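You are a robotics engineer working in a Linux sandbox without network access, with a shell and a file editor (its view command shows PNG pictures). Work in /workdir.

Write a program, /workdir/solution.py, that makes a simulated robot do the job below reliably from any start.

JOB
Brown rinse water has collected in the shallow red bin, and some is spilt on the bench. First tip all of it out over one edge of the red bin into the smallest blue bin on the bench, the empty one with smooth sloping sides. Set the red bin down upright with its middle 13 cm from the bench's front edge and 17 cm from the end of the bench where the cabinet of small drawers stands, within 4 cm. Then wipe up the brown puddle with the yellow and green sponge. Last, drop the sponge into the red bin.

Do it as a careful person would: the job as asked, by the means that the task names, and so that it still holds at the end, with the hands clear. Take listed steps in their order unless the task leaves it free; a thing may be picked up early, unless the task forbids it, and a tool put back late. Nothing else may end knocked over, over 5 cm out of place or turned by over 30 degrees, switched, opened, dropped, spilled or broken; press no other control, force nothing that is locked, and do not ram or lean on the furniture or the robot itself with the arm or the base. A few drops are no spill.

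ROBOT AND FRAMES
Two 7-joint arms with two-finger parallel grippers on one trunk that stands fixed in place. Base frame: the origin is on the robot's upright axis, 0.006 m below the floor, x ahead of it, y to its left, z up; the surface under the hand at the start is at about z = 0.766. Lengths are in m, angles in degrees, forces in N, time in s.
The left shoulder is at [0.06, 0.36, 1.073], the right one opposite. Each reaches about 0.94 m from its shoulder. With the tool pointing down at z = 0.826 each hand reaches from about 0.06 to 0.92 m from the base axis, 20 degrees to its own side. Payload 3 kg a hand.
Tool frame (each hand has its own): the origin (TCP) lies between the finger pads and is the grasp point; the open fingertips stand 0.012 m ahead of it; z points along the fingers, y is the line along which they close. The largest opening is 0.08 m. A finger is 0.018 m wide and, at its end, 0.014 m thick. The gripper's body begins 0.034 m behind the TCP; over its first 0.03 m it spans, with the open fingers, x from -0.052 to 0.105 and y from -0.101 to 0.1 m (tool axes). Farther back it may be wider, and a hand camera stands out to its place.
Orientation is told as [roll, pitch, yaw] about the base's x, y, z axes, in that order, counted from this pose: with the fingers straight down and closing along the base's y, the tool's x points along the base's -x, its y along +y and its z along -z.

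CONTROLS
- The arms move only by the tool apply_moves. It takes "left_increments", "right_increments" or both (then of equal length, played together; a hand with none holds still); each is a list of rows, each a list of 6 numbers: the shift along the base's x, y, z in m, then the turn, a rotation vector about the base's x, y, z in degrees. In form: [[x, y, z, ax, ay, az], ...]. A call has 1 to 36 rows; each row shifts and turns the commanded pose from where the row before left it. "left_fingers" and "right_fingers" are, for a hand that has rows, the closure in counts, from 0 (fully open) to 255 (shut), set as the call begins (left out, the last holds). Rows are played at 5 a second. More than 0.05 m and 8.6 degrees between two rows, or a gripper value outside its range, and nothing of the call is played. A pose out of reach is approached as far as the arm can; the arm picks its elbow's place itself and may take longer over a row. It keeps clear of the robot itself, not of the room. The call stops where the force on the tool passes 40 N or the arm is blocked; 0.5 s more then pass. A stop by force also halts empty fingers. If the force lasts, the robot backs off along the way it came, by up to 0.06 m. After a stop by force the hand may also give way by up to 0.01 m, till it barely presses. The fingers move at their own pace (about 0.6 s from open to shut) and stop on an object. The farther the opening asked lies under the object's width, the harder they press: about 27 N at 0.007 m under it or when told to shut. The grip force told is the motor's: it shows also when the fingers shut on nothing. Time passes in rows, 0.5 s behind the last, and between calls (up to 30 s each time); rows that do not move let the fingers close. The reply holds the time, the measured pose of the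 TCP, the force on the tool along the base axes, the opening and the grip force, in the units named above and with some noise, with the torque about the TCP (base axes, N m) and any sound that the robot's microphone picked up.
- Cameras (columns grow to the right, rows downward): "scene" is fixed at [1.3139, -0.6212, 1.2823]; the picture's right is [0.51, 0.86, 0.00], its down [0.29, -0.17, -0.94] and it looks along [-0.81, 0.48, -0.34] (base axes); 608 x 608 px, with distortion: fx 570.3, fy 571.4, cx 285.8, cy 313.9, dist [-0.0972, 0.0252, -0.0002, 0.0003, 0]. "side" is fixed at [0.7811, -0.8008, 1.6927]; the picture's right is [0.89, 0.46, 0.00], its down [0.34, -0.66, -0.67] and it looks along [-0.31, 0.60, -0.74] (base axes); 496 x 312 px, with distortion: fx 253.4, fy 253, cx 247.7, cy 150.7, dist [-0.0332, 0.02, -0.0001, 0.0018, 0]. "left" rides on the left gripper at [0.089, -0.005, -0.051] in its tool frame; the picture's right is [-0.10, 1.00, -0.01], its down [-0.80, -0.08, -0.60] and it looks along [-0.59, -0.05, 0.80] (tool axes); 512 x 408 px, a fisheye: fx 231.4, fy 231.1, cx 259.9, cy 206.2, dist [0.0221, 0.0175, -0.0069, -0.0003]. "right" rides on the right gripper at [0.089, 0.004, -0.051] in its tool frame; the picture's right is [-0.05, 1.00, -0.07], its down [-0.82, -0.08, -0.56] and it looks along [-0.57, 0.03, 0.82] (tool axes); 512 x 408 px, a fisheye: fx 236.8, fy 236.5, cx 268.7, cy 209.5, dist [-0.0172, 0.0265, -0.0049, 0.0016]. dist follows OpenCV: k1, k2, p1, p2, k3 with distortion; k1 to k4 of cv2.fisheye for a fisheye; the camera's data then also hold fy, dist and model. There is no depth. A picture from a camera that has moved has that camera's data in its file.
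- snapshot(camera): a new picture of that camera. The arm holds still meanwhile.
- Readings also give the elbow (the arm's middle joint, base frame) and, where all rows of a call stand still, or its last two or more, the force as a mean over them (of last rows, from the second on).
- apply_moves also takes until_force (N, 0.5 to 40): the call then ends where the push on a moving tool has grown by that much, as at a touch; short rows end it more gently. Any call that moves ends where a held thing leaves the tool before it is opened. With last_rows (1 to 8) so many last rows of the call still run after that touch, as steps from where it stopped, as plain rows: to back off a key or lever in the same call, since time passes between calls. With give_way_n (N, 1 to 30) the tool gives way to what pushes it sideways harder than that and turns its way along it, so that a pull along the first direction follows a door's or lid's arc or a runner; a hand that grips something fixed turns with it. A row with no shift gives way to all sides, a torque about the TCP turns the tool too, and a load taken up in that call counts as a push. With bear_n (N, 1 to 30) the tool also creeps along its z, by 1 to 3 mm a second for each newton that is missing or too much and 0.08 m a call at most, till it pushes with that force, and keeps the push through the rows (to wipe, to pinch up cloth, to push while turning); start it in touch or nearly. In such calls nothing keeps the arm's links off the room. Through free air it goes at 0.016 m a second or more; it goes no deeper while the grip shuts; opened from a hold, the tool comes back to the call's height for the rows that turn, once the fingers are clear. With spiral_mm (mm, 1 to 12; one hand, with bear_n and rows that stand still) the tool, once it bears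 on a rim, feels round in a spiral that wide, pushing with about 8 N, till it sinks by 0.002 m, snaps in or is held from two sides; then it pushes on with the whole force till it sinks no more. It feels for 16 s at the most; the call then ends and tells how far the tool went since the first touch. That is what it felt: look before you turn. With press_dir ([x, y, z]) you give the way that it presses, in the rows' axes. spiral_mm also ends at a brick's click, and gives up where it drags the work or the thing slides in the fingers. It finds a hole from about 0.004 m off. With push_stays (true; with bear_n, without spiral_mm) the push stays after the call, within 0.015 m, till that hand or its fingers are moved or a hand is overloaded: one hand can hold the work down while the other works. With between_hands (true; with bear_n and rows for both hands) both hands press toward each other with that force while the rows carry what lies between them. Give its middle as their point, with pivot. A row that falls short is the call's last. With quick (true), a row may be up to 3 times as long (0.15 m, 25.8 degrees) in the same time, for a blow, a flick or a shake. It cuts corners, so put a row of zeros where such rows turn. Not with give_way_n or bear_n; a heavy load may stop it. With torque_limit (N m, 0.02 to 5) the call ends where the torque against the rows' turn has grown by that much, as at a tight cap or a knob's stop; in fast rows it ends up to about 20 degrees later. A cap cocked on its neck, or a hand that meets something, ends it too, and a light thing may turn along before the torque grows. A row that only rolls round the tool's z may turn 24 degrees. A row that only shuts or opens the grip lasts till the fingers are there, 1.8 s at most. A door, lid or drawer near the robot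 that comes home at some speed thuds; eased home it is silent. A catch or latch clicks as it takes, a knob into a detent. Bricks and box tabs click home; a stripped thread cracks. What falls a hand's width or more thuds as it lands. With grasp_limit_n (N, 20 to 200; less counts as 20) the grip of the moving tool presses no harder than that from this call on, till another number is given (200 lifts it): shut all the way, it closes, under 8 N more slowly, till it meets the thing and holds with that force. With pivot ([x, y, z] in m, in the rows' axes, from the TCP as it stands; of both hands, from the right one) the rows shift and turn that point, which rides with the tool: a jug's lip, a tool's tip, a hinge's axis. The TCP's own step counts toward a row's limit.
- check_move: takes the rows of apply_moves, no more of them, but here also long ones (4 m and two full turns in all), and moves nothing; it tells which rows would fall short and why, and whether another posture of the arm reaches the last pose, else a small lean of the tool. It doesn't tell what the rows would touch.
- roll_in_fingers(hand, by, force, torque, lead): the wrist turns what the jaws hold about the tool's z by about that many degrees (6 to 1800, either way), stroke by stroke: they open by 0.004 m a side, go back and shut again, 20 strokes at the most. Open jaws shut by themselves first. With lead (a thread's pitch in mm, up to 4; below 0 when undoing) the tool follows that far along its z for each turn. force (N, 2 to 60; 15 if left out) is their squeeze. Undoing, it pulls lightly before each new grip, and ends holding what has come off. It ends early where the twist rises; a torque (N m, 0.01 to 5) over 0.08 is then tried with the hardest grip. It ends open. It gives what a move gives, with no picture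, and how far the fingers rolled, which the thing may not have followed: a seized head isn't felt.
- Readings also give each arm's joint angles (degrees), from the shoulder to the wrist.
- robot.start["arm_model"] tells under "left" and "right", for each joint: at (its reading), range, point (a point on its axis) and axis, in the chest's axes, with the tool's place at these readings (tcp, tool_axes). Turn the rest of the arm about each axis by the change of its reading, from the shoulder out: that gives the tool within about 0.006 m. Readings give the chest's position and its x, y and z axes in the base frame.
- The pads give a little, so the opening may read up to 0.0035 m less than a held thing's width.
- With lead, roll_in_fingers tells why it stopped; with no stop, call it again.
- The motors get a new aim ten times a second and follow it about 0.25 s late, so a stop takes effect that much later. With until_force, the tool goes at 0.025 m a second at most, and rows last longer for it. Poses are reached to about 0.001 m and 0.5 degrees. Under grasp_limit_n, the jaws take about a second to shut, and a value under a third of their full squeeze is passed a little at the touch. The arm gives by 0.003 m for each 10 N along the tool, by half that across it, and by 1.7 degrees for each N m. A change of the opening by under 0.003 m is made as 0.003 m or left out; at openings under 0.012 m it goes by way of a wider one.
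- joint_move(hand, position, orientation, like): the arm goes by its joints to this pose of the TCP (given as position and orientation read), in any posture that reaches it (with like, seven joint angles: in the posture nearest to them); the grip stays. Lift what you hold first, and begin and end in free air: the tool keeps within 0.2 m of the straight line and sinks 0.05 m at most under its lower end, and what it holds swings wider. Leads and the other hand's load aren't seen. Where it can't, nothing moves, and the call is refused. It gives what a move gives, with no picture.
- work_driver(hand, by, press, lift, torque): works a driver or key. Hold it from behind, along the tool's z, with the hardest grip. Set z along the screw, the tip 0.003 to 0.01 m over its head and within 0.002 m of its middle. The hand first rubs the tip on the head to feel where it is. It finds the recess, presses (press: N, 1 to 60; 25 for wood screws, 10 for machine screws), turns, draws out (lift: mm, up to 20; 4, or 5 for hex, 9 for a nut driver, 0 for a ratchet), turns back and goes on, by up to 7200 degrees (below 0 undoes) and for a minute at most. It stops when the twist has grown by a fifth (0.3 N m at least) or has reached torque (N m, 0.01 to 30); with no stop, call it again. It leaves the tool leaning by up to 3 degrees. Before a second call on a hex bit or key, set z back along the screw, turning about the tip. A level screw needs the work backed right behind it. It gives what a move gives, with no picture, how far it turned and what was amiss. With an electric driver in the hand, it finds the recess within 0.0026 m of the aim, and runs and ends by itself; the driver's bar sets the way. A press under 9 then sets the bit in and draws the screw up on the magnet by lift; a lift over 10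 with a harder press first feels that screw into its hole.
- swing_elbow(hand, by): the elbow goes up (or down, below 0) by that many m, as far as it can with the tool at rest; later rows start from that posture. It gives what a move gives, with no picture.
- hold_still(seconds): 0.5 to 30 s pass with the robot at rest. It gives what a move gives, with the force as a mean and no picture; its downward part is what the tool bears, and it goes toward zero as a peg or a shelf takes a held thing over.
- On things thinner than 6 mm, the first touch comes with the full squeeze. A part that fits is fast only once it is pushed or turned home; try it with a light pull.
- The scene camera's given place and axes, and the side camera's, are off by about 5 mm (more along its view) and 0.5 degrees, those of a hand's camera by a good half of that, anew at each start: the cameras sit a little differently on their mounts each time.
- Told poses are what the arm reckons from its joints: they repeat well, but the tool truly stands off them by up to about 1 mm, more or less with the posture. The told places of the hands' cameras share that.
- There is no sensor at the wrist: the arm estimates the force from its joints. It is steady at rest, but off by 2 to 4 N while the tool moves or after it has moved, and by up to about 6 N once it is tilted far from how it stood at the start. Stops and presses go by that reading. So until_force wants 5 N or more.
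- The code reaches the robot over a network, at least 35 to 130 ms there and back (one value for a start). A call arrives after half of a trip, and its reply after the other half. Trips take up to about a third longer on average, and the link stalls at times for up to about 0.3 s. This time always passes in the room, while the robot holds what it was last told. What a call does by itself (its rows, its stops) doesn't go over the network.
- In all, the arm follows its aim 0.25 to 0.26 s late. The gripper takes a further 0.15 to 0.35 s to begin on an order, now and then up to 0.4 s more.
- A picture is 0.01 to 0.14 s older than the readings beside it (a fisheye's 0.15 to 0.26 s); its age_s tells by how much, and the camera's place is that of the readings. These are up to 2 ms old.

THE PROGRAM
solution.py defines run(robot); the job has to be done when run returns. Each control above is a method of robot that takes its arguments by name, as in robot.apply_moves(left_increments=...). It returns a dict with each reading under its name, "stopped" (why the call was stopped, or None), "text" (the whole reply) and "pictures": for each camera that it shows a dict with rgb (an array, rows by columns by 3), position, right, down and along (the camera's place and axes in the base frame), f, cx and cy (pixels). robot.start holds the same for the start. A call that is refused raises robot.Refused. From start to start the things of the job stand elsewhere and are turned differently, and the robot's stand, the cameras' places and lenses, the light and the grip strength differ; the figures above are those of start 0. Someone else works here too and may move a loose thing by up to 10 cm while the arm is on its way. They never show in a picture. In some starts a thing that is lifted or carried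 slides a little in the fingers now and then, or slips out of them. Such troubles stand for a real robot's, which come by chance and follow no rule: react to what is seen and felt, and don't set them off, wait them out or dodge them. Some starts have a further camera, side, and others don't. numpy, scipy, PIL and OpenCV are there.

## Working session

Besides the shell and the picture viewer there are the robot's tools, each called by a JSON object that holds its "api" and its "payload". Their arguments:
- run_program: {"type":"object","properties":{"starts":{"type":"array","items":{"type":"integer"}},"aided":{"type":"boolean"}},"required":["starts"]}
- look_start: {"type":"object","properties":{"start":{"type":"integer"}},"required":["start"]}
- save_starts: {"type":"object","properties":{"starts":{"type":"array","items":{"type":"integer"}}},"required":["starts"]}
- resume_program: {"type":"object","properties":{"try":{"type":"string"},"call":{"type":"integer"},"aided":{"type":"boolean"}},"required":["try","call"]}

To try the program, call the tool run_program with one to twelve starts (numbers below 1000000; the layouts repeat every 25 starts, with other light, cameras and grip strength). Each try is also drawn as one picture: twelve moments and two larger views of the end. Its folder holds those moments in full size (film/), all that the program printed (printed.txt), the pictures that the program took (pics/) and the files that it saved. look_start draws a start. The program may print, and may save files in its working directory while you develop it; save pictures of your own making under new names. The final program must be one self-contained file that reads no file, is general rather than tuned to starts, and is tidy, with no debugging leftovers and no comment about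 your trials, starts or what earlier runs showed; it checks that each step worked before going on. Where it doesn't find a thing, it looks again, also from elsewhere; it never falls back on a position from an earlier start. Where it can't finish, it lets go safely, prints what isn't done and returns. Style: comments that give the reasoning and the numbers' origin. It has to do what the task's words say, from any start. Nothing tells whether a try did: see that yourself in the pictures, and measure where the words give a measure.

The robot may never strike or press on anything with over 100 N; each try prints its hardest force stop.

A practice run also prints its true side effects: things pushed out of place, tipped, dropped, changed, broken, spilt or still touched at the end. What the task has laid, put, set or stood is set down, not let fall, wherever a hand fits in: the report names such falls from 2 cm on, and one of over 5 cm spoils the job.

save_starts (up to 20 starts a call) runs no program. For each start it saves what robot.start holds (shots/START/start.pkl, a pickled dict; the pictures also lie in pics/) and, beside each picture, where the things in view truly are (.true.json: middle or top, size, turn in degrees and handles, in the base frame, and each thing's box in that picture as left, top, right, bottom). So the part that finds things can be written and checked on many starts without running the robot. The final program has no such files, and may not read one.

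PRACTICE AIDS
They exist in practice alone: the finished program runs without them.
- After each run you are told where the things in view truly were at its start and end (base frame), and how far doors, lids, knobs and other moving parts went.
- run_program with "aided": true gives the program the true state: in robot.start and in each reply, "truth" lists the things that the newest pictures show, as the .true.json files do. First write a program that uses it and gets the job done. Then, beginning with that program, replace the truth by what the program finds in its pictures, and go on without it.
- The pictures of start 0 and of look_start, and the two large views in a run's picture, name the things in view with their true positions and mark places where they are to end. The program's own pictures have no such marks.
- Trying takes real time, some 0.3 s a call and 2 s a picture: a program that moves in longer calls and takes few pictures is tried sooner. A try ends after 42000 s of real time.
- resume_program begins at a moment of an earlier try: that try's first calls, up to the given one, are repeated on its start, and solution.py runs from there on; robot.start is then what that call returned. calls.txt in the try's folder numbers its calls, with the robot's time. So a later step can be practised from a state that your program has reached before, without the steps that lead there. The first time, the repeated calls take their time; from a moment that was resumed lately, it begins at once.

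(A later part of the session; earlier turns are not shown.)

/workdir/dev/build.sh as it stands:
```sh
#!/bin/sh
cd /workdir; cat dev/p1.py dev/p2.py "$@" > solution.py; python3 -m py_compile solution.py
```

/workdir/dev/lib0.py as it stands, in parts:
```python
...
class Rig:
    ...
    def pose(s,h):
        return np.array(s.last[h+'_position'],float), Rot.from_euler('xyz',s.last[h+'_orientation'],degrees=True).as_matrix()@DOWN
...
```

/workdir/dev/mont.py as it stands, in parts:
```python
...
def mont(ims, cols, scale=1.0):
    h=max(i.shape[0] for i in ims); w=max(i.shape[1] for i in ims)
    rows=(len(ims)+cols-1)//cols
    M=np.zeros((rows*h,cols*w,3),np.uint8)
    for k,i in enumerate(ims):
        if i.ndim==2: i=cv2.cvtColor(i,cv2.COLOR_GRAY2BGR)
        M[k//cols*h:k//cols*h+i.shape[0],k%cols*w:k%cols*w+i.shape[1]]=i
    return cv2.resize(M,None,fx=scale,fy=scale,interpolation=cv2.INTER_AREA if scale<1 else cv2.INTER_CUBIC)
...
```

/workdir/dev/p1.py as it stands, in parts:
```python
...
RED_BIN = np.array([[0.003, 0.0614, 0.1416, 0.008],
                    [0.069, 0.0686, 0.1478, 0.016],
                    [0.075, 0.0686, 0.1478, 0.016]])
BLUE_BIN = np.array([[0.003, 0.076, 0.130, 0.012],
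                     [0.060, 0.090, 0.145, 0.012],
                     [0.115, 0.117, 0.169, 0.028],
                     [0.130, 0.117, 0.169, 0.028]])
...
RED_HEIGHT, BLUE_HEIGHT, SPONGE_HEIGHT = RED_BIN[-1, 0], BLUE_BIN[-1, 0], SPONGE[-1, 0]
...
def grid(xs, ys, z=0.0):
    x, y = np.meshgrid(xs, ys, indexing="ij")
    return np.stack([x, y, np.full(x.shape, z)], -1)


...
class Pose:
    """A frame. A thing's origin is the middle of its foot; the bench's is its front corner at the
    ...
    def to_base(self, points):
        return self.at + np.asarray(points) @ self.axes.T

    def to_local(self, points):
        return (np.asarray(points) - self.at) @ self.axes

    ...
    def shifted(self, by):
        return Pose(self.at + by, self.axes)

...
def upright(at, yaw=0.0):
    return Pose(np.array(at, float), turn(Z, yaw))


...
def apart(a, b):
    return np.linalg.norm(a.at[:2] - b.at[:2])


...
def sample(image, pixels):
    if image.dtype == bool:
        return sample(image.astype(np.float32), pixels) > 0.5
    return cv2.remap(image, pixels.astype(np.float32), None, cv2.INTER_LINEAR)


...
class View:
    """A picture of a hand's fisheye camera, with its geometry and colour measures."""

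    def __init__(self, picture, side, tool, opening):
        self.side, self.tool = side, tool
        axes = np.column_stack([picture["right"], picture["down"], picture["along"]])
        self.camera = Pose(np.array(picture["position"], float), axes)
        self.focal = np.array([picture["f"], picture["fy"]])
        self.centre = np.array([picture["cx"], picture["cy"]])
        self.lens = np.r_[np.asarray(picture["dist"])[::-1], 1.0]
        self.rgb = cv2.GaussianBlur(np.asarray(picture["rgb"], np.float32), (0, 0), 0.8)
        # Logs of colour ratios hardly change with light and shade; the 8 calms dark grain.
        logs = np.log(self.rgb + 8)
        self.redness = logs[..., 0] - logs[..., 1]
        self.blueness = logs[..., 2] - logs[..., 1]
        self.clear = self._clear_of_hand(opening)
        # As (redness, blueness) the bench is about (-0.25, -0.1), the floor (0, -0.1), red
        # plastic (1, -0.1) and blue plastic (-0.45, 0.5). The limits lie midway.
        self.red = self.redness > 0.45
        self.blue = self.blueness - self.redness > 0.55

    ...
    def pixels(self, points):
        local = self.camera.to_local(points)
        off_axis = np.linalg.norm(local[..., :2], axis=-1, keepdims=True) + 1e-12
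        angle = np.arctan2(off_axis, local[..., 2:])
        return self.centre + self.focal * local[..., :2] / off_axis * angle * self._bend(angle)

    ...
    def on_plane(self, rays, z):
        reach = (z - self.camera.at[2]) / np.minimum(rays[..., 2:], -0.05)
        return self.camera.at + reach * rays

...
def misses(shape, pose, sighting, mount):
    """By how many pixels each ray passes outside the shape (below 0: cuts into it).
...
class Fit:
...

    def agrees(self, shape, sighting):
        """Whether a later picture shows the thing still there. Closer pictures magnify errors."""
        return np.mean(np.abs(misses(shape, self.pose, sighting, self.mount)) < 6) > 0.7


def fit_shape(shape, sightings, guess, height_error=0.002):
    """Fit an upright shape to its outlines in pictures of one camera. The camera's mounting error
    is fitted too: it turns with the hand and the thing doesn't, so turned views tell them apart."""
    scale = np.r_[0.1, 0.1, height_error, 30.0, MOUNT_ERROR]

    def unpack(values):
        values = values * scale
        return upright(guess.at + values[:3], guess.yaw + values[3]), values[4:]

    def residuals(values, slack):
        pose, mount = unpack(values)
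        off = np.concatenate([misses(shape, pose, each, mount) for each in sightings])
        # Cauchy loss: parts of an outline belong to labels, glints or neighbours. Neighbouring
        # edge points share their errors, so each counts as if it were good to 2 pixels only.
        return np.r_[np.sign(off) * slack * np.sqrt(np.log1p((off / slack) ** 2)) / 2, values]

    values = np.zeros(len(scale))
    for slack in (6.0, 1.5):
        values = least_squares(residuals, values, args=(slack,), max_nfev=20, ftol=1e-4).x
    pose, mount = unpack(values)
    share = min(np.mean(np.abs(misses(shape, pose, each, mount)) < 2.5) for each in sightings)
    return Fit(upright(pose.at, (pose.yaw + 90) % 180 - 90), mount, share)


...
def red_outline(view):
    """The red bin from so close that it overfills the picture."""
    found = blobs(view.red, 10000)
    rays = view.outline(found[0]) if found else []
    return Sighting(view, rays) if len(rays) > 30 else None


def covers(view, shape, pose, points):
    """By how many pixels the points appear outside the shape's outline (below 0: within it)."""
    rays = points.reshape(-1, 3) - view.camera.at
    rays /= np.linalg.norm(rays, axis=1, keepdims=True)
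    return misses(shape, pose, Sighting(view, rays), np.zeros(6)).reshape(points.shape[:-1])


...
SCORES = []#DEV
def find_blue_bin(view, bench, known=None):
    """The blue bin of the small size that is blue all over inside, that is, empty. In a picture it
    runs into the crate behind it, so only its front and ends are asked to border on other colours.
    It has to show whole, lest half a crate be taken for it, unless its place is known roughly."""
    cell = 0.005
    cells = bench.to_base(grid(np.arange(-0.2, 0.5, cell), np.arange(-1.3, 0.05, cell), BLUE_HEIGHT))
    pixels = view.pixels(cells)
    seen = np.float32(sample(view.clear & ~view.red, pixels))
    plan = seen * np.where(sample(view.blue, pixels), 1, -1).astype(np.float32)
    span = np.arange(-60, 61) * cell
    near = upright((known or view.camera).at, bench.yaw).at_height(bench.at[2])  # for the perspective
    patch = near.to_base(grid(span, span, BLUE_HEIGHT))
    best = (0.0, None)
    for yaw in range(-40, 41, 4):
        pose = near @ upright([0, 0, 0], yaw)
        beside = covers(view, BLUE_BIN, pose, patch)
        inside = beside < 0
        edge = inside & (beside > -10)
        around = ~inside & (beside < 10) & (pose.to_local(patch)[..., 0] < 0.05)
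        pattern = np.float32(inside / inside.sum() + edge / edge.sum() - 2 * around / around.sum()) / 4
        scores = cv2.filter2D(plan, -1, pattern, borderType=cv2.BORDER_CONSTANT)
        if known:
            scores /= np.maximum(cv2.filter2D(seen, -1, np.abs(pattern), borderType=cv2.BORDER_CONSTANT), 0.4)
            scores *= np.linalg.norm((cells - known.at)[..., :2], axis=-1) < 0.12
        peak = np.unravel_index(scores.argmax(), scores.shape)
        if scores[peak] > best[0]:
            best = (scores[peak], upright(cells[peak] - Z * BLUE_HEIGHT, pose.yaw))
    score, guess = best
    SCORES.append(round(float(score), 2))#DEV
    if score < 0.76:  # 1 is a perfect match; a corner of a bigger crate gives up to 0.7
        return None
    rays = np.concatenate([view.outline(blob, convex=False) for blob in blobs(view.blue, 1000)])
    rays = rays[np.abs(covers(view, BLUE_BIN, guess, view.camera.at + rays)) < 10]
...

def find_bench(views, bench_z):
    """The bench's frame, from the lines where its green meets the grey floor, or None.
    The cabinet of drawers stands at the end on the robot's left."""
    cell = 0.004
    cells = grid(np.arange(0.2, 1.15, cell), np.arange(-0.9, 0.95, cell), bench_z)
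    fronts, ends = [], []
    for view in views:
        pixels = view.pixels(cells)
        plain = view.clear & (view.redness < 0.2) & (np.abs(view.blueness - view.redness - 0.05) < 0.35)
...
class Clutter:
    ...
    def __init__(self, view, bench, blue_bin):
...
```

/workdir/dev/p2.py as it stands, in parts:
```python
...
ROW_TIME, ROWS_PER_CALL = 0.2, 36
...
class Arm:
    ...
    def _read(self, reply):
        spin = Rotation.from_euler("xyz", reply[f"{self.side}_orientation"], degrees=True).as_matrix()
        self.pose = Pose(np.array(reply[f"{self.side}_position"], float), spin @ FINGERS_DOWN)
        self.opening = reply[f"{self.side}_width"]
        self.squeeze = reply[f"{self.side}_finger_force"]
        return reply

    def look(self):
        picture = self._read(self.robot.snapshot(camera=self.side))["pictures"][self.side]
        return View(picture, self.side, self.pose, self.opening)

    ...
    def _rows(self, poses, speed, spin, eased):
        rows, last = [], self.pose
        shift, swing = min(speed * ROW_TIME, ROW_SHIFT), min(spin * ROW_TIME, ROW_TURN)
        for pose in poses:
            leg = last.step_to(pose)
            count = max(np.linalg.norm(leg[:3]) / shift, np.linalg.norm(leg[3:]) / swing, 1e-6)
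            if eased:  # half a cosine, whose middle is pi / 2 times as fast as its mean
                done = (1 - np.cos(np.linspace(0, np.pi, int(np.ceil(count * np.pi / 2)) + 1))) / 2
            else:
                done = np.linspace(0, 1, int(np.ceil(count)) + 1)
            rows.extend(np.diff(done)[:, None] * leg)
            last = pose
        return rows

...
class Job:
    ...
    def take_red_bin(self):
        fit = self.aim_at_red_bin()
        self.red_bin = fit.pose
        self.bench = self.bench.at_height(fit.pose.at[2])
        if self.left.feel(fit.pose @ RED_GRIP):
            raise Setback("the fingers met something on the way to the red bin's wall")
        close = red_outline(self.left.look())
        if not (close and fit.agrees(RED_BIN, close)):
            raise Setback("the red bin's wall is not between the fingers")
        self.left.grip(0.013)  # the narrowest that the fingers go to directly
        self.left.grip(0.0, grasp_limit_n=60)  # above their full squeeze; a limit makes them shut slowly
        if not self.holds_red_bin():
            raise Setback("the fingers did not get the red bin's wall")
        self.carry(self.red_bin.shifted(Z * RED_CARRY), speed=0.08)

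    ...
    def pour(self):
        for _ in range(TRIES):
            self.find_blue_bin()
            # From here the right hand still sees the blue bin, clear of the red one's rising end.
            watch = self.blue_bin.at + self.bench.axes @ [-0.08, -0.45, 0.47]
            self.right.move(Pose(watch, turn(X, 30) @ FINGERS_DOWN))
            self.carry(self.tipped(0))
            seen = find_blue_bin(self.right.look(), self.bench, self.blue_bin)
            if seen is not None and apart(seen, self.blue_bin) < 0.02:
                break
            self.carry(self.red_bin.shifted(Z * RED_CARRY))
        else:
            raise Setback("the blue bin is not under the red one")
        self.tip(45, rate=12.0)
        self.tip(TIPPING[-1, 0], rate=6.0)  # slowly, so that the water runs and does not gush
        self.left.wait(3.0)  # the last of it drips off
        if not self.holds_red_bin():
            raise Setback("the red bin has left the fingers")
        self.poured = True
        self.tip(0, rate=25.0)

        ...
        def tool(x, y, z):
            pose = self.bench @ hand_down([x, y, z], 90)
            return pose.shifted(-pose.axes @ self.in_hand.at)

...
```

```bash
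cd /workdir && python3 - <<'E'
s=open('dev/p2.py').read()
s=s.replace('picture = self._read(self.robot.snapshot(camera=self.side))["pictures"][self.side]','picture = self.robot.snapshot(camera=self.side)["pictures"][self.side]')
open('dev/p2.py','w').write(s)
E
sh dev/build.sh dev/dbg.py; ls runs; cat runs/007_start0/log.txt; cat runs/007_start0/calls.txt | head; nproc; free -g
```

```text
002_start0
003_start0
004_start0
005_start0
006_start12
006_start27
006_start28
006_start29
006_start31
006_start32
006_start35
006_start36
007_start1
007_start10
007_start11
007_start12
007_start2
007_start3
007_start4
007_start5
007_start6
007_start7
007_start8
007_start9
2
               total        used        free      shared  buff/cache   available
Mem:               3           0           3           0           0           3
Swap:              0           0           0cat: runs/007_start0/log.txt: No such file or directory
cat: runs/007_start0/calls.txt: No such file or directory
```

{"api": "run_program", "payload": {"starts": [1,4], "aided": true}}

```text
start 1: the program ran to its end; ended at 172 s after 83 calls; force stops 0; side effects: sponge was laid on the spill, not wiped over it; picture: runs/008_start1/film.png
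truly, at the start (base frame, m): red reject bin middle [0.546, 0.387, 0.792], turned -94.0 degrees; small blue parts bin middle [0.543, -0.07, 0.819], turned -93.0 degrees; packing bench front top [0.515, -0.412, 0.755], turned -95.0 degrees; sponge middle [0.455, -0.496, 0.771]; scale power key middle [0.722, 0.225, 0.819], slid to -0.0 (shut 0.0, open 0.002); tare key middle [0.725, 0.271, 0.819], slid to -0.0 (shut 0.0, open 0.002)
truly, at the end (base frame, m): red reject bin middle [0.546, 0.386, 0.792], turned -94.0 degrees; small blue parts bin middle [0.543, -0.07, 0.819], turned -93.0 degrees; packing bench front top [0.515, -0.412, 0.755], turned -95.0 degrees; sponge middle [0.455, -0.496, 0.771]; tare key middle [0.725, 0.271, 0.819], slid to -0.0 (shut 0.0, open 0.002); scale power key middle [0.722, 0.225, 0.819], slid to -0.0 (shut 0.0, open 0.002); parts scale middle [0.829, 0.315, 0.799], turned -93.0 degrees
truly, parts that move: scale power key slides from 0 (shut) to 2 (open) mm: -0 at the start, -0 to -0 on the way, -0 at the end; tare key slides from 0 (shut) to 2 (open) mm: -0 at the start, -0 to -0 on the way, -0 at the end
empty_and_place_red_bin: the red bin's wall is not between the fingers
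empty_and_place_red_bin: the blue bin is not under the red one
empty_and_place_red_bin: the red bin's wall is not between the fingers
empty_and_place_red_bin: the red bin's wall is not between the fingers
False False False False

start 4: the program ran to its end; ended at 463 s after 168 calls; force stops 0; side effects: sponge was laid on the spill, not wiped over it; picture: runs/008_start4/film.png
truly, at the start (base frame, m): red reject bin middle [0.562, 0.344, 0.799], turned -60.0 degrees; small blue parts bin middle [0.542, -0.114, 0.827], turned -98.0 degrees; packing bench front top [0.514, -0.468, 0.762], turned -95.0 degrees; sponge middle [0.607, -0.419, 0.778]; tare key middle [0.776, 0.225, 0.826], slid to -0.0 (shut 0.0, open 0.002); scale power key middle [0.774, 0.179, 0.826], slid to -0.0 (shut 0.0, open 0.002)
truly, at the end (base frame, m): red reject bin middle [0.558, 0.339, 0.799], turned -59.0 degrees; small blue parts bin middle [0.542, -0.114, 0.827], turned -98.0 degrees; packing bench front top [0.514, -0.468, 0.762], turned -95.0 degrees; sponge middle [0.607, -0.419, 0.778]; tare key middle [0.776, 0.225, 0.826], slid to -0.0 (shut 0.0, open 0.002); scale power key middle [0.774, 0.179, 0.826], slid to -0.0 (shut 0.0, open 0.002); parts scale middle [0.881, 0.27, 0.807], turned -93.0 degrees
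truly, parts that move: tare key slides from 0 (shut) to 2 (open) mm: -0 at the start, -0 to -0 on the way, -0 at the end; scale power key slides from 0 (shut) to 2 (open) mm: -0 at the start, -0 to -0 on the way, -0 at the end
empty_and_place_red_bin: the blue bin is not under the red one
empty_and_place_red_bin: the blue bin is not under the red one
empty_and_place_red_bin: the blue bin is not under the red one
empty_and_place_red_bin: the blue bin is not under the red one
False False False False
```

```bash
cd /workdir && cut -c1-230 runs/008_start1/log.txt | head -90; grep real runs/008_*/log.txt
```

```text
1 t=2.1 survey>find_red_bin>look_from l [0.5595, 0.4203, 1.0658] [-0.1, 27.9, 0.0] F [-2.0, 1.1, -0.6] w 0.0799 g 0.0 q [-2, 10, -5, 104, -2, 94, -6]  
2 survey>find_red_bin>look_from snap left view 0
      TRUE red reject bin [0.546, 0.387, 0.792] -94.0 0
      TRUE small blue parts bin [0.543, -0.07, 0.819] -93.0 0
      TRUE sponge [0.455, -0.496, 0.771] None None
    fit_shape [0.5452, 0.3876, 0.7568] yaw -4.0 tilt 0.0 share 1.00
3 t=3.8 survey>look_from r [0.5596, -0.1498, 1.1766] [0.0, 19.8, 0.1] F [-0.7, 0.2, 1.7] w 0.0799 g 0.0 q [14, 9, 6, 89, 6, 100, 21]  
4 survey>look_from snap right view 1
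    find_bench [0.4655, 0.5684, 0.7568] yaw -4.4 tilt 0.0
5 t=5.1 empty_and_place_red_bin>take_red_bin>aim_at_red_bin>find_red_bin>look_from l [0.5452, 0.3872, 1.0568] [-0.1, 27.9, 0.0] F [-0.8, 1.7, -1.2] w 0.0799 g 0.0 q [0, 8, -3, 108, -1, 92, -3]  
6 empty_and_place_red_bin>take_red_bin>aim_at_red_bin>find_red_bin>look_from snap left view 2
    fit_shape [0.5446, 0.388, 0.7563] yaw -4.0 tilt 0.0 share 1.00
7 t=8.9 empty_and_place_red_bin>take_red_bin>aim_at_red_bin>look_from l [0.5485, 0.4378, 1.0112] [0.4, 0.3, -94.0] F [-1.2, -0.4, -1.2] w 0.0799 g 0.0 q [-2, -5, -7, 134, -1, 51, -102]  
8 empty_and_place_red_bin>take_red_bin>aim_at_red_bin>look_from snap left view 3
    fit_shape [0.546, 0.3872, 0.7573] yaw -4.1 tilt 0.0 share 1.00
    fit_shape [0.5455, 0.3877, 0.7572] yaw -4.0 tilt 0.0 share 1.00
9 t=10.2 empty_and_place_red_bin>take_red_bin>aim_at_red_bin l [0.5486, 0.4377, 1.0113] [0.4, 0.3, -93.9] F [-1.2, -0.4, -1.2] w 0.0295 g 0.1 q [-2, -5, -7, 134, -1, 51, -102]  
10 t=11.7 empty_and_place_red_bin>take_red_bin>aim_at_red_bin l [0.4812, 0.3923, 0.8593] [-0.2, -0.2, -94.0] F [-0.4, 1.0, 0.7] w 0.0295 g 0.0 q [0, 4, -4, 152, 1, 24, -99]  
11 empty_and_place_red_bin>take_red_bin>aim_at_red_bin snap left view 4
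    fit_shape [0.5454, 0.388, 0.7577] yaw -3.8 tilt 0.0 share 1.00
12 t=14.7 empty_and_place_red_bin>take_red_bin l [0.4828, 0.3925, 0.8073] [0.1, 0.2, -93.9] F [0.7, 0.2, -0.1] w 0.0295 g 0.0 q [0, 13, -4, 151, 2, 16, -100]  
13 empty_and_place_red_bin>take_red_bin snap left view 5
14 t=17.2 make_safe l [0.4825, 0.3925, 0.9779] [0.1, 0.1, -93.9] F [-0.8, 1.7, -2.2] w 0.0295 g 0.0 q [0, -14, -4, 149, -2, 45, -97]  
15 t=20.8 empty_and_place_red_bin>take_red_bin>aim_at_red_bin>find_red_bin>look_from l [0.545, 0.3888, 1.0567] [0.1, 28.0, -0.1] F [-1.8, 1.2, -2.2] w 0.0295 g 0.0 q [-4, 8, 1, 108, -2, 92, -2]  
16 empty_and_place_red_bin>take_red_bin>aim_at_red_bin>find_red_bin>look_from snap left view 6
    fit_shape [0.5447, 0.3873, 0.7562] yaw -4.0 tilt 0.0 share 1.00
17 t=24.5 empty_and_place_red_bin>take_red_bin>aim_at_red_bin>look_from l [0.5473, 0.437, 1.0112] [0.0, 0.1, -93.8] F [0.2, -1.3, -0.5] w 0.0295 g 0.1 q [-6, -5, -3, 134, 0, 51, -102]  
18 empty_and_place_red_bin>take_red_bin>aim_at_red_bin>look_from snap left view 7
    fit_shape [0.5459, 0.3873, 0.7572] yaw -4.1 tilt 0.0 share 1.00
    fit_shape [0.5459, 0.3873, 0.757] yaw -4.1 tilt 0.0 share 1.00
19 t=25.4 empty_and_place_red_bin>take_red_bin>aim_at_red_bin l [0.5473, 0.4369, 1.0111] [-0.1, 0.1, -93.7] F [0.2, -1.2, -0.5] w 0.0295 g 0.2 q [-6, -5, -3, 134, 0, 51, -102]  
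20 t=26.9 empty_and_place_red_bin>take_red_bin>aim_at_red_bin l [0.4828, 0.3911, 0.8589] [-0.1, 0.2, -94.2] F [-1.1, -0.4, -1.5] w 0.0295 g 0.1 q [-4, 4, 0, 152, 0, 24, -98]  
21 empty_and_place_red_bin>take_red_bin>aim_at_red_bin snap left view 8
    fit_shape [0.5458, 0.3876, 0.7576] yaw -3.8 tilt 0.0 share 1.00
22 t=29.9 empty_and_place_red_bin>take_red_bin l [0.4831, 0.3924, 0.8082] [-0.1, -0.4, -94.2] F [0.0, 1.1, -0.6] w 0.0295 g 0.0 q [-4, 13, 0, 151, 1, 16, -100]  
23 empty_and_place_red_bin>take_red_bin snap left view 9
24 t=30.9 empty_and_place_red_bin>take_red_bin l [0.4829, 0.3925, 0.8079] [-0.1, -0.4, -93.7] F [-0.4, 1.3, -0.4] w 0.0126 g 0.1 q [-4, 13, 0, 151, 1, 16, -99]  
25 t=32.1 empty_and_place_red_bin>take_red_bin l [0.4829, 0.3925, 0.8079] [0.0, -0.4, -93.8] F [-0.5, 0.9, -0.6] w 0.0029 g 22.2 q [-4, 13, 0, 151, 1, 16, -99]  
26 t=36.3 empty_and_place_red_bin>take_red_bin>carry l [0.4831, 0.3924, 0.9824] [0.0, 0.3, -93.7] F [-1.2, 0.6, -3.9] w 0.0029 g 21.4 q [-4, -14, 0, 148, 0, 46, -98]  
27 t=37.7 empty_and_place_red_bin>pour>find_blue_bin>look_from r [0.56, -0.0799, 1.1779] [0.0, 20.2, 0.1] F [0.5, 0.0, 0.2] w 0.0799 g 0.1 q [18, 15, 9, 81, 7, 102, 28]  
28 empty_and_place_red_bin>pour>find_blue_bin>look_from snap right view 10
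      TRUE red reject bin [0.546, 0.387, 0.966] -94.0 1
    fit_shape [0.545, -0.0703, 0.7569] yaw -3.4 tilt 0.0 share 0.96
    find_blue_bin ('[0.545, -0.0703, 0.7569] yaw -3.4 tilt 0.0', [0.96])
29 t=40.7 empty_and_place_red_bin>pour r [0.4313, -0.5136, 1.227] [30.2, 0.1, -0.1] F [0.3, -0.1, 0.1] w 0.0799 g 0.0 q [-4, -21, -26, 117, 18, 97, -27]  
30 t=45.1 empty_and_place_red_bin>pour>carry l [0.4789, 0.1045, 0.9826] [0.2, 0.1, -94.1] F [-0.7, 0.4, -3.0] w 0.0029 g 21.9 q [11, -3, 20, 136, 1, 47, -64]  
31 t=49.5 empty_and_place_red_bin>pour>carry l [0.475, -0.181, 0.9826] [0.0, -0.1, -93.5] F [0.2, -1.1, -3.1] w 0.0029 g 21.6 q [32, 30, 25, 92, -14, 60, -33]  
32 empty_and_place_red_bin>pour snap right view 11
      TRUE red reject bin [0.538, -0.186, 0.966] -94.0 0
    find_blue_bin None
33 t=54.2 empty_and_place_red_bin>pour>carry l [0.4786, 0.105, 0.9819] [0.0, -0.4, -93.5] F [0.0, 1.3, -3.1] w 0.0029 g 22.4 q [11, -3, 20, 136, 2, 46, -64]  
34 t=58.6 empty_and_place_red_bin>pour>carry l [0.483, 0.391, 0.9825] [0.2, 0.1, -94.1] F [0.2, -0.3, -2.6] w 0.0029 g 22.1 q [-3, -14, -1, 148, 0, 45, -98]  
35 t=61.7 empty_and_place_red_bin>pour>find_blue_bin>look_from r [0.5452, -0.1204, 1.1781] [-0.2, 20.1, -0.1] F [0.2, 1.3, 0.3] w 0.0799 g 0.1 q [14, 9, 10, 89, 6, 100, 24]  
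36 empty_and_place_red_bin>pour>find_blue_bin>look_from snap right view 12
      TRUE red reject bin [0.546, 0.386, 0.966] -94.0 0
    fit_shape [0.5456, -0.07, 0.7569] yaw -3.4 tilt 0.0 share 0.97
    find_blue_bin ('[0.5456, -0.07, 0.7569] yaw -3.4 tilt 0.0', [0.96, 0.63, 0.97])
37 t=65.4 empty_and_place_red_bin>pour r [0.4322, -0.5118, 1.2278] [29.8, -0.3, 0.1] F [-0.5, -1.2, 0.2] w 0.0799 g 0.0 q [-6, -22, -24, 117, 18, 96, -28]  
38 t=69.9 empty_and_place_red_bin>pour>carry l [0.4785, 0.1061, 0.9826] [-0.2, -0.6, -93.6] F [-0.3, 1.0, -3.9] w 0.0029 g 22.1 q [13, -3, 18, 136, 2, 47, -64]  
39 t=74.3 empty_and_place_red_bin>pour>carry l [0.4745, -0.1803, 0.9822] [0.1, -0.4, -93.4] F [0.7, 1.5, -3.4] w 0.0029 g 22.0 q [30, 30, 27, 93, -15, 60, -32]  
40 empty_and_place_red_bin>pour snap right view 13
      TRUE red reject bin [0.537, -0.185, 0.966] -93.0 0
    find_blue_bin None
41 t=79.1 empty_and_place_red_bin>pour>carry l [0.4789, 0.1059, 0.9822] [-0.2, 0.1, -93.4] F [-1.3, -0.6, -4.2] w 0.0029 g 22.2 q [9, -3, 22, 136, 2, 47, -63]  
42 t=83.5 empty_and_place_red_bin>pour>carry l [0.4828, 0.3916, 0.9823] [-0.2, 0.2, -93.5] F [0.3, 1.3, -4.8] w 0.0029 g 21.7 q [-5, -14, 0, 148, 0, 46, -98]  
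43 t=87.2 empty_and_place_red_bin>pour>find_blue_bin>look_from r [0.5449, -0.1209, 1.1778] [0.1, 20.0, -0.3] F [-0.2, 0.0, 1.1] w 0.0799 g 0.0 q [13, 9, 11, 90, 7, 100, 24]  
44 empty_and_place_red_bin>pour>find_blue_bin>look_from snap right view 14
      TRUE red reject bin [0.546, 0.387, 0.966] -94.0 1
    fit_shape [0.5455, -0.0703, 0.7568] yaw -3.4 tilt 0.0 share 0.97
    find_blue_bin ('[0.5455, -0.0703, 0.7568] yaw -3.4 tilt 0.0', [0.96, 0.63, 0.97, 0.62, 0.97])
45 t=90.2 empty_and_place_red_bin>pour r [0.4307, -0.513, 1.2264] [30.0, 0.0, 0.2] F [-1.2, 0.3, 1.0] w 0.0799 g 0.1 q [-4, -22, -25, 117, 18, 97, -28]  
46 t=94.5 empty_and_place_red_bin>pour>carry l [0.4782, 0.1043, 0.9826] [0.0, 0.3, -93.9] F [-0.1, 0.5, -2.5] w 0.0029 g 22.4 q [11, -3, 20, 136, 1, 47, -63]  
47 t=98.9 empty_and_place_red_bin>pour>carry l [0.4753, -0.1813, 0.9821] [0.1, 0.0, -93.7] F [0.3, 0.1, -2.8] w 0.0029 g 22.3 q [30, 31, 28, 92, -16, 61, -32]  
48 empty_and_place_red_bin>pour snap right view 15
      TRUE red reject bin [0.538, -0.186, 0.966] -94.0 0
    find_blue_bin None
49 t=103.6 empty_and_place_red_bin>pour>carry l [0.4782, 0.1049, 0.9826] [0.1, -0.3, -93.7] F [-0.5, -0.6, -4.2] w 0.0029 g 21.8 q [8, -3, 23, 136, 2, 46, -64]  
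50 t=108.0 empty_and_place_red_bin>pour>carry l [0.4825, 0.3916, 0.9824] [0.1, 0.0, -93.7] F [-0.4, -1.2, -3.3] w 0.0029 g 21.9 q [-5, -14, 1, 148, 0, 46, -98]  
51 t=111.0 empty_and_place_red_bin>pour>find_blue_bin>look_from r [0.5455, -0.1202, 1.1773] [0.0, 20.0, -0.3] F [0.6, -0.1, 2.0] w 0.0799 g 0.2 q [14, 9, 10, 89, 7, 100, 25]  
52 empty_and_place_red_bin>pour>find_blue_bin>look_from snap right view 16
      TRUE red reject bin [0.545, 0.387, 0.966] -94.0 0
    fit_shape [0.5455, -0.071, 0.7571] yaw -3.4 tilt 0.0 share 0.98
    find_blue_bin ('[0.5455, -0.071, 0.7571] yaw -3.4 tilt 0.0', [0.96, 0.63, 0.97, 0.62, 0.97, 0.62, 0.94])
53 t=114.6 empty_and_place_red_bin>pour r [0.4324, -0.5118, 1.2276] [29.8, -0.1, 0.0] F [0.2, 0.4, 0.3] w 0.0799 g 0.0 q [-6, -21, -24, 117, 18, 97, -28]  
54 t=119.0 empty_and_place_red_bin>pour>carry l [0.4783, 0.1044, 0.9821] [0.0, 0.1, -93.7] F [-1.2, 0.0, -2.6] w 0.0029 g 21.9 q [10, -3, 21, 136, 1, 47, -63]  
55 t=123.4 empty_and_place_red_bin>pour>carry l [0.4745, -0.1828, 0.9821] [0.2, -0.3, -93.7] F [-1.0, 1.2, -2.2] w 0.0029 g 21.9 q [29, 31, 29, 92, -16, 60, -32]  
56 empty_and_place_red_bin>pour snap right view 17
      TRUE red reject bin [0.538, -0.188, 0.966] -94.0 0
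    find_blue_bin None
57 t=128.3 empty_and_place_red_bin>pour>carry l [0.4786, 0.1052, 0.9817] [-0.1, 0.4, -93.6] F [-0.3, 0.4, -3.2] w 0.0029 g 22.4 q [7, -3, 24, 136, 1, 47, -63]  
runs/008_start1/log.txt:real 230
runs/008_start4/log.txt:real 632
```

```bash
cd /workdir && cat > dev/vw.py <<'E'
import pickle, sys, numpy as np, cv2
sys.path.insert(0,'/workdir/dev')
exec(open('/workdir/dev/p1.py').read()); exec(open('/workdir/dev/p2.py').read())
from mont import mont
from PIL import Image
def load(run):
    D=pickle.load(open(f'/workdir/runs/{run}/views.pkl','rb'))
    return D
def mk(d):
    v=View(d[1],d[2],Pose(*d[3]),d[4]); v.raw=np.asarray(d[1]['rgb']).copy(); v.truth=d[5]; return v
def tr(v,name):
    return next((t for t in v.truth or [] if t['name']==name),None)
def dots(im,px,c=(255,255,0)):
    for p in np.asarray(px).reshape(-1,2):
        if abs(p).max()<2000: cv2.circle(im,(int(round(p[0])),int(round(p[1]))),1,c,-1)
def ring(shape,pose):
    pts=[]
    for h,a,b,r in shape[[0,-1]]:
        t=np.linspace(-1,1,25)
        for s in(-1,1): pts+= [[s*a,u*b,h] for u in t]+[[u*a,s*b,h] for u in t]
    return pose.to_base(np.array(pts))
E
cat dev/mont.py; cat > /tmp/a.py <<'E'
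exec(open('/workdir/dev/vw.py').read())
D=load('008_start1'); ims=[]
for i in (4,5,9,10,11):
    v=mk(D[i]); im=v.raw
    if i<10:
        s=red_outline(v); 
        if s: dots(im,v.pixels(v.camera.at+s.rays)); print(i,len(s.rays), misses(RED_BIN,upright([0.5456,.3876,.7576],-3.8),s,np.zeros(6)).round(0))
        dots(im,v.pixels(ring(RED_BIN,upright([0.5456,.3876,.7576],-3.8))),(0,255,255))
    ims.append(im)
D=load('008_start4'); ims.append(mk(D[7]).raw)
mont(ims,3,1).save('/tmp/o.png')
E
python3 /tmp/a.py
```

```text
import sys, cv2, numpy as np
def mont(ims, cols, scale=1.0):
    h=max(i.shape[0] for i in ims); w=max(i.shape[1] for i in ims)
    rows=(len(ims)+cols-1)//cols
    M=np.zeros((rows*h,cols*w,3),np.uint8)
    for k,i in enumerate(ims):
        if i.ndim==2: i=cv2.cvtColor(i,cv2.COLOR_GRAY2BGR)
        M[k//cols*h:k//cols*h+i.shape[0],k%cols*w:k%cols*w+i.shape[1]]=i
    return cv2.resize(M,None,fx=scale,fy=scale,interpolation=cv2.INTER_AREA if scale<1 else cv2.INTER_CUBIC)
if __name__=='__main__':
    out=sys.argv[1]; cols=int(sys.argv[2]); sc=float(sys.argv[3])
    cv2.imwrite(out,mont([cv2.imread(f) for f in sys.argv[4:]],cols,sc))
4 151 [-6. -6. -6. -6. -6. -6. -6. -6. -6. -6. -6. -6. -6. -6. -6. -6. -6. -6.
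 -6. -6. -6. -6. -6. -6. -6. -6. -5. -6. -6. -6. -6. -5. -5. -5. -5. -5.
 -5. -5. -5. -5. -5. -5. -5. -5. -5. -5. -5. -5. -5. -5. -5. -5. -5. -5.
 -5. -4. -4. -4. -4. -4. -4. -4. -4. -4. -4. -4. -4. -4. -4. -4. -4. -4.
 -3. -3. -3. -3. -3. -3. -3. -3. -3. -3. -3. -3. -3. -3. -3. -3. -2. -2.
 -2. -2. -2. -2. -2. -2. -2. -2. -2. -2. -2. -2. -1. -1. -1. -1. -1. -1.
 -1. -1. -1. -1. -1. -1. -0. -0. -0. -1. -1. -1. -1. -1. -1. -1. -1. -1.
 -1. -0. -0. -0. -0. -0. -0. -0. -0. -0. -0. -0. -0. -0. -0. -0. -0. -0.
 -0. -0. -0. -0.  0. -0. -0.]
5 106 [-14. -14. -15. -15. -15. -15. -15. -15. -15. -15. -15. -14. -14. -14.
 -14. -14. -14. -14. -14. -14. -14. -14. -14. -14. -14. -14. -14. -14.
 -14. -14. -14. -14. -14. -14. -14. -13. -13. -13. -13. -13. -13. -13.
 -13. -13. -13. -13. -12. -12. -12. -12. -12. -12. -12. -11. -11. -11.
 -11. -11. -11. -11. -11. -11. -10. -10. -10. -10. -10. -10.  -9.  -9.
  -9.  -9.  -9.  -9.  -9.  -9.  -8.  -8.  -8.  -8.  -8.  -8.  -8.  -7.
  -6.  -7.  -6.  -6.  -6.  -5.  -5.  -5.  -5.  -5.  -4.  -4.  -4.  -4.
  -4.  -4.  -4.  -3.  -3.  -3.  -3.  -3.]
9 104 [-22. -22. -21. -21. -21. -21. -21. -22. -21. -21. -22. -22. -22. -22.
 -22. -21. -21. -21. -21. -21. -21. -21. -21. -21. -21. -21. -21. -20.
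 -20. -20. -20. -20. -20. -20. -20. -20. -20. -20. -19. -19. -19. -19.
 -19. -19. -19. -18. -18. -18. -18. -18. -18. -17. -17. -17. -17. -17.
 -17. -16. -16. -16. -16. -16. -15. -15. -15. -15. -15. -14. -14. -14.
 -14. -13. -13. -13. -13. -13. -12. -12. -12. -12. -11. -11. -11. -11.
 -10.  -9.  -9.  -8.  -7.  -7.  -7.  -7.  -6.  -6.  -6.  -6.  -6.  -5.
  -5.  -5.  -5.  -4.  -4.  -4.]Traceback (most recent call last):
  File "/tmp/a.py", line 11, in <module>
    mont(ims,3,1).save('/tmp/o.png')
    ^^^^^^^^^^^^^^^^^^
AttributeError: 'numpy.ndarray' object has no attribute 'save'. Did you mean: 'ravel'?
```

```bash
cd /workdir && cat >> dev/vw.py <<'E'
def show(ims,cols=3,scale=1.0,f='/tmp/o.png'): Image.fromarray(mont([np.uint8(i) for i in ims],cols,scale)).save(f)
E
sed -i "s/^mont(ims,3,1).save.*/show(ims)/; s/; print(i,len.*//" /tmp/a.py; python3 /tmp/a.py
```

```text
(no output)
```

View /tmp/o.png

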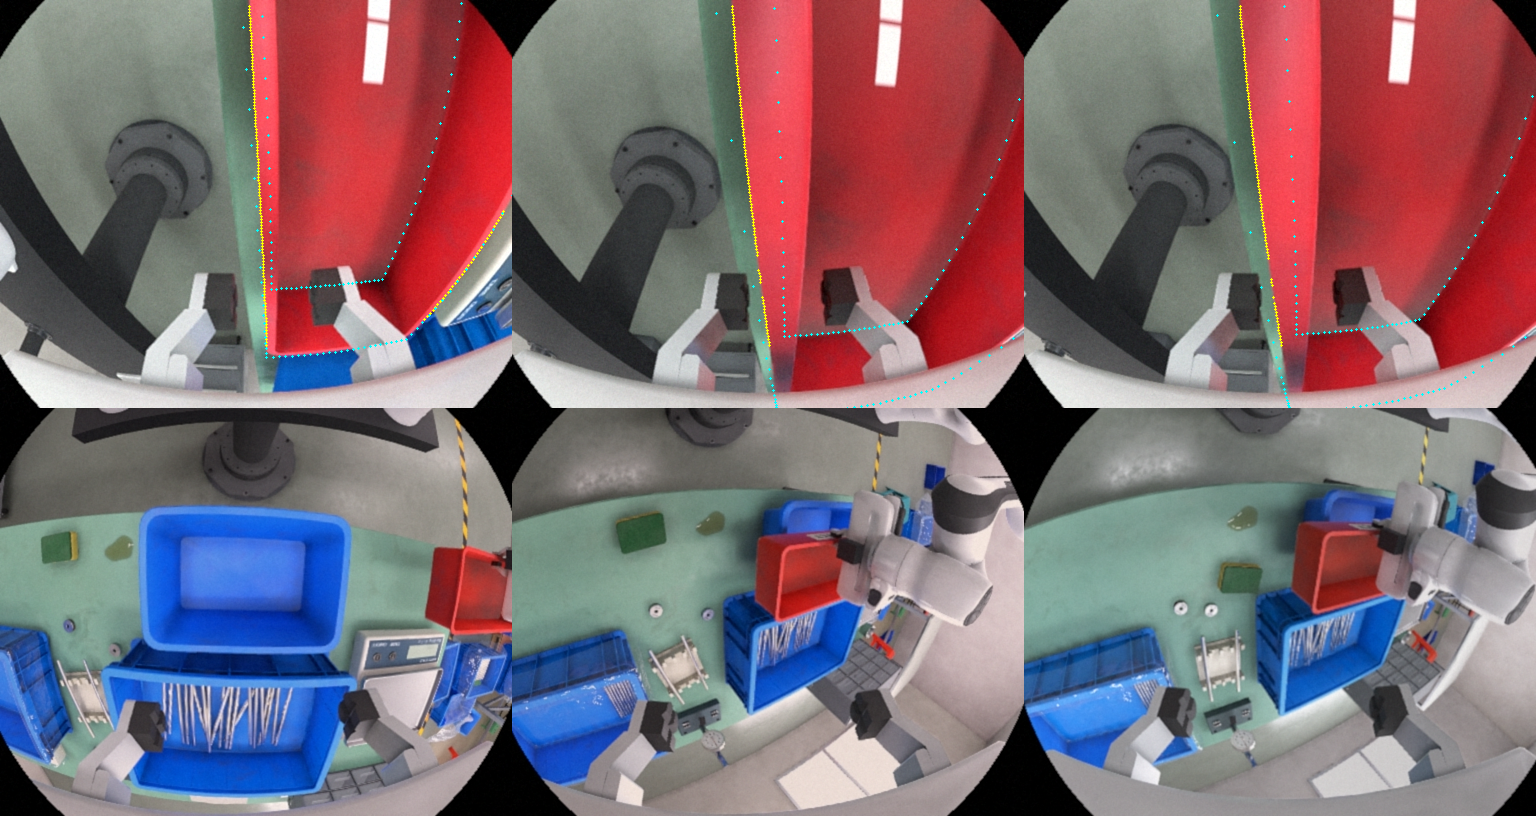

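```bash
cd /workdir && python3 - <<'E'
s=open('dev/p1.py').read()
a=s.index('    def agrees(self'); b=s.index('def fit_shape')
s=s[:a].rstrip()+'\n\n\n'+s[b:]
s=s.replace('def find_blue_bin(view, bench, known=None):','def find_blue_bin(view, bench):')
s=s.replace('It has to show whole, lest half a crate be taken for it, unless its place is known roughly."""','It has to show whole, lest half a crate be taken for it."""')
s=s.replace('upright((known or view.camera).at, bench.yaw)','upright(view.camera.at, bench.yaw)')
a=s.index('        if known:\n'); b=s.index('        peak = np.unravel')
s=s[:a]+s[b:]
s=s.replace('''def find_bench(views''','''def shows_blue_corner(view, pose):
    """Whether the blue bin's front right corner, which the red bin above it leaves in sight, is where
    the pose has it. A shift of about 0.025 is noticed."""
    cell = 0.005
    points = pose.to_base(grid(np.arange(-0.22, -0.04, cell), np.arange(-0.32, -0.05, cell), BLUE_HEIGHT))
    beside, pixels = covers(view, BLUE_BIN, pose, points), view.pixels(points)
    telling = sample(view.clear & ~view.red, pixels) & (np.abs(beside) > 5)
    wrong = ndimage.binary_opening(telling & (sample(view.blue, pixels) != (beside < 0)))
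    return wrong.sum() * cell ** 2 < 6e-4 and (telling & (beside < 0)).sum() * cell ** 2 > 20e-4


def find_bench(views''')
s=s.replace('''    def __init__(self, picture, side, tool, opening):
        self.side, self.tool = side, tool
''','''    def __init__(self, picture, tool, opening):
        self.tool = tool
''')
open('dev/p1.py','w').write(s)
s=open('dev/p2.py').read()
s=s.replace('View(picture, self.side, self.pose, self.opening)','View(picture, self.pose, self.opening)')
s=s.replace('''        if not (close and fit.agrees(RED_BIN, close)):
            raise''','''        rim = close and fit.pose.to_local(close.view.on_plane(close.rays, self.bench_z + RED_HEIGHT))
        if not close or abs(np.median(rim[:, 0]) + RED_BIN[-1, 1]) > 0.008:
            raise''')
s=s.replace('''            seen = find_blue_bin(self.right.look(), self.bench, self.blue_bin)
            if seen is not None and apart(seen, self.blue_bin) < 0.02:
''','''            if shows_blue_corner(self.right.look(), self.blue_bin):
''').replace('[-0.08, -0.45, 0.47]','[-0.14, -0.45, 0.45]')
s=s.replace('''                done = (1 - np.cos(np.linspace(0, np.pi, int(np.ceil(count * np.pi / 2)) + 1))) / 2''','''                count = min(int(np.ceil(count * np.pi / 2)), ROWS_PER_CALL)  # a second call would jerk
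                done = (1 - np.cos(np.linspace(0, np.pi, count + 1))) / 2''')
open('dev/p2.py','w').write(s)
s=open('dev/vw.py').read()
s=s.replace("View(d[1],d[2],","View(d[1],")
open('dev/vw.py','w').write(s)
E
cat > /tmp/a.py <<'E'
exec(open('/workdir/dev/vw.py').read())
for run in ('008_start1','008_start4'):
    D=load(run)
    for i,d in enumerate(D[:14]):
        v=mk(d)
        if d[2]=='right' and abs(v.tool.axes[2,1])>.4:
            t=tr(v,'small blue parts bin'); P=upright(np.array(t['centre'])-[0,0,.064],t['yaw']+90)
            print(run,i,[(dx,dy,int(shows_blue_corner(v,P.shifted([dx/100,dy/100,0])))) for dx,dy in ((0,0),(1,0),(2,0),(3,0),(-1,0),(-2,0),(-3,0),(0,1),(0,2),(0,3),(0,4),(0,-1),(0,-2),(0,-3),(0,-4),(0,10),(0,-10))])
        if d[2]=='left' and v.tool.at[2]<.83:
            t=tr(v,'red reject bin'); P=upright(np.array(t['centre'])-[0,0,.0375],t['yaw']+90)
            c=red_outline(v); rim=P.to_local(v.on_plane(c.rays,P.at[2]+RED_HEIGHT)); print(run,i,np.percentile(rim[:,0],[5,50,95]))
E
python3 /tmp/a.py; grep -m3 "F .* w 0.00" runs/008_start4/log.txt | cut -c1-250;  grep -m8 "fit_shape" runs/008_start4/log.txt; grep "STOP\|TRUE" runs/008_start4/log.txt | cut -c1-330 | tail -12
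```

```text
008_start1 5 [-0.06836777 -0.06834813 -0.06826405]
008_start1 9 [-0.06781915 -0.06779908 -0.06775999]
008_start1 11 [(0, 0, 1), (1, 0, 1), (2, 0, 0), (3, 0, 0), (-1, 0, 1), (-2, 0, 1), (-3, 0, 0), (0, 1, 1), (0, 2, 1), (0, 3, 1), (0, 4, 0), (0, -1, 1), (0, -2, 1), (0, -3, 1), (0, -4, 0), (0, 10, 0), (0, -10, 0)]
008_start1 13 [(0, 0, 1), (1, 0, 1), (2, 0, 0), (3, 0, 0), (-1, 0, 1), (-2, 0, 1), (-3, 0, 0), (0, 1, 1), (0, 2, 1), (0, 3, 1), (0, 4, 0), (0, -1, 1), (0, -2, 1), (0, -3, 1), (0, -4, 0), (0, 10, 0), (0, -10, 0)]
008_start4 5 [-0.06985622 -0.06956664 -0.06945481]
008_start4 7 [(0, 0, 1), (1, 0, 0), (2, 0, 0), (3, 0, 0), (-1, 0, 1), (-2, 0, 1), (-3, 0, 0), (0, 1, 1), (0, 2, 1), (0, 3, 1), (0, 4, 0), (0, -1, 1), (0, -2, 1), (0, -3, 1), (0, -4, 1), (0, 10, 0), (0, -10, 0)]
008_start4 9 [(0, 0, 1), (1, 0, 1), (2, 0, 0), (3, 0, 0), (-1, 0, 1), (-2, 0, 1), (-3, 0, 0), (0, 1, 1), (0, 2, 1), (0, 3, 1), (0, 4, 0), (0, -1, 1), (0, -2, 1), (0, -3, 1), (0, -4, 1), (0, 10, 0), (0, -10, 0)]
008_start4 11 [(0, 0, 1), (1, 0, 0), (2, 0, 0), (3, 0, 0), (-1, 0, 1), (-2, 0, 1), (-3, 0, 0), (0, 1, 1), (0, 2, 1), (0, 3, 1), (0, 4, 0), (0, -1, 1), (0, -2, 1), (0, -3, 1), (0, -4, 1), (0, 10, 0), (0, -10, 0)]
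008_start4 13 [(0, 0, 1), (1, 0, 0), (2, 0, 0), (3, 0, 0), (-1, 0, 1), (-2, 0, 1), (-3, 0, 0), (0, 1, 1), (0, 2, 1), (0, 3, 1), (0, 4, 0), (0, -1, 1), (0, -2, 1), (0, -3, 1), (0, -4, 1), (0, 10, 0), (0, -10, 0)]
15 t=17.5 empty_and_place_red_bin>take_red_bin l [0.5046, 0.3129, 0.8091] [0.0, 0.0, -60.6] F [-0.8, 0.4, 2.2] w 0.0031 g 33.2 q [4, 15, 2, 147, -1, 18, -54]  
16 t=21.7 empty_and_place_red_bin>take_red_bin>carry l [0.5058, 0.3114, 0.9819] [-0.3, 0.3, -60.2] F [-1.7, -1.5, -3.5] w 0.0031 g 32.6 q [4, -10, 2, 144, 0, 46, -54]  
20 t=34.1 empty_and_place_red_bin>pour>carry l [0.4637, -0.2198, 0.9816] [0.1, -0.5, -97.0] F [-2.6, 0.3, -2.2] w 0.0031 g 33.2 q [37, 35, 24, 85, -14, 63, -34]  
    fit_shape [0.5655, 0.3417, 0.755] yaw 29.7 tilt 0.0 share 1.00
    fit_shape [0.5656, 0.3416, 0.7561] yaw 29.8 tilt 0.0 share 1.00
    fit_shape [0.5613, 0.3373, 0.7583] yaw 29.7 tilt 0.0 share 1.00
    fit_shape [0.5603, 0.343, 0.7564] yaw 29.7 tilt 0.0 share 1.00
    fit_shape [0.5603, 0.3435, 0.758] yaw 29.9 tilt 0.0 share 1.00
    fit_shape [0.542, -0.1144, 0.7583] yaw -7.5 tilt 0.0 share 0.98
    fit_shape [0.5423, -0.1142, 0.7584] yaw -7.5 tilt 0.0 share 0.99
    fit_shape [0.5417, -0.1148, 0.7584] yaw -7.4 tilt 0.0 share 0.99
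      TRUE red reject bin [0.529, -0.229, 0.973] -97.0 1
125 t=344.4 make_safe>set_down l [0.5047, 0.3086, 0.8078] [0.0, -0.1, -59.5] F [-1.6, 1.5, 0.3] w 0.0031 g 32.7 q [-3, 16, 8, 147, -7, 18, -48] STOP stopped in row 14 (left hand): the force on the tool changed by as much as was asked; the commanded pose now lies on the row's line, as far along as t 
      TRUE red reject bin [0.559, 0.341, 0.799] -60.0 0
      TRUE red reject bin [0.558, 0.339, 0.974] -59.0 0
      TRUE red reject bin [0.527, -0.23, 0.975] -98.0 0
      TRUE red reject bin [0.558, 0.34, 0.975] -59.0 0
      TRUE red reject bin [0.526, -0.229, 0.975] -98.0 0
      TRUE red reject bin [0.558, 0.338, 0.975] -59.0 0
      TRUE red reject bin [0.526, -0.229, 0.975] -98.0 0
      TRUE red reject bin [0.558, 0.339, 0.975] -59.0 0
      TRUE red reject bin [0.528, -0.23, 0.975] -98.0 0
166 t=459.9 make_safe>set_down l [0.5036, 0.3068, 0.8069] [0.2, -0.2, -59.5] F [-0.4, 0.5, -0.5] w 0.0031 g 32.6 q [-6, 16, 10, 147, -9, 17, -46] STOP stopped in row 15 (left hand): the force on the tool changed by as much as was asked; the commanded pose now lies on the row's line, as far along as t 
```

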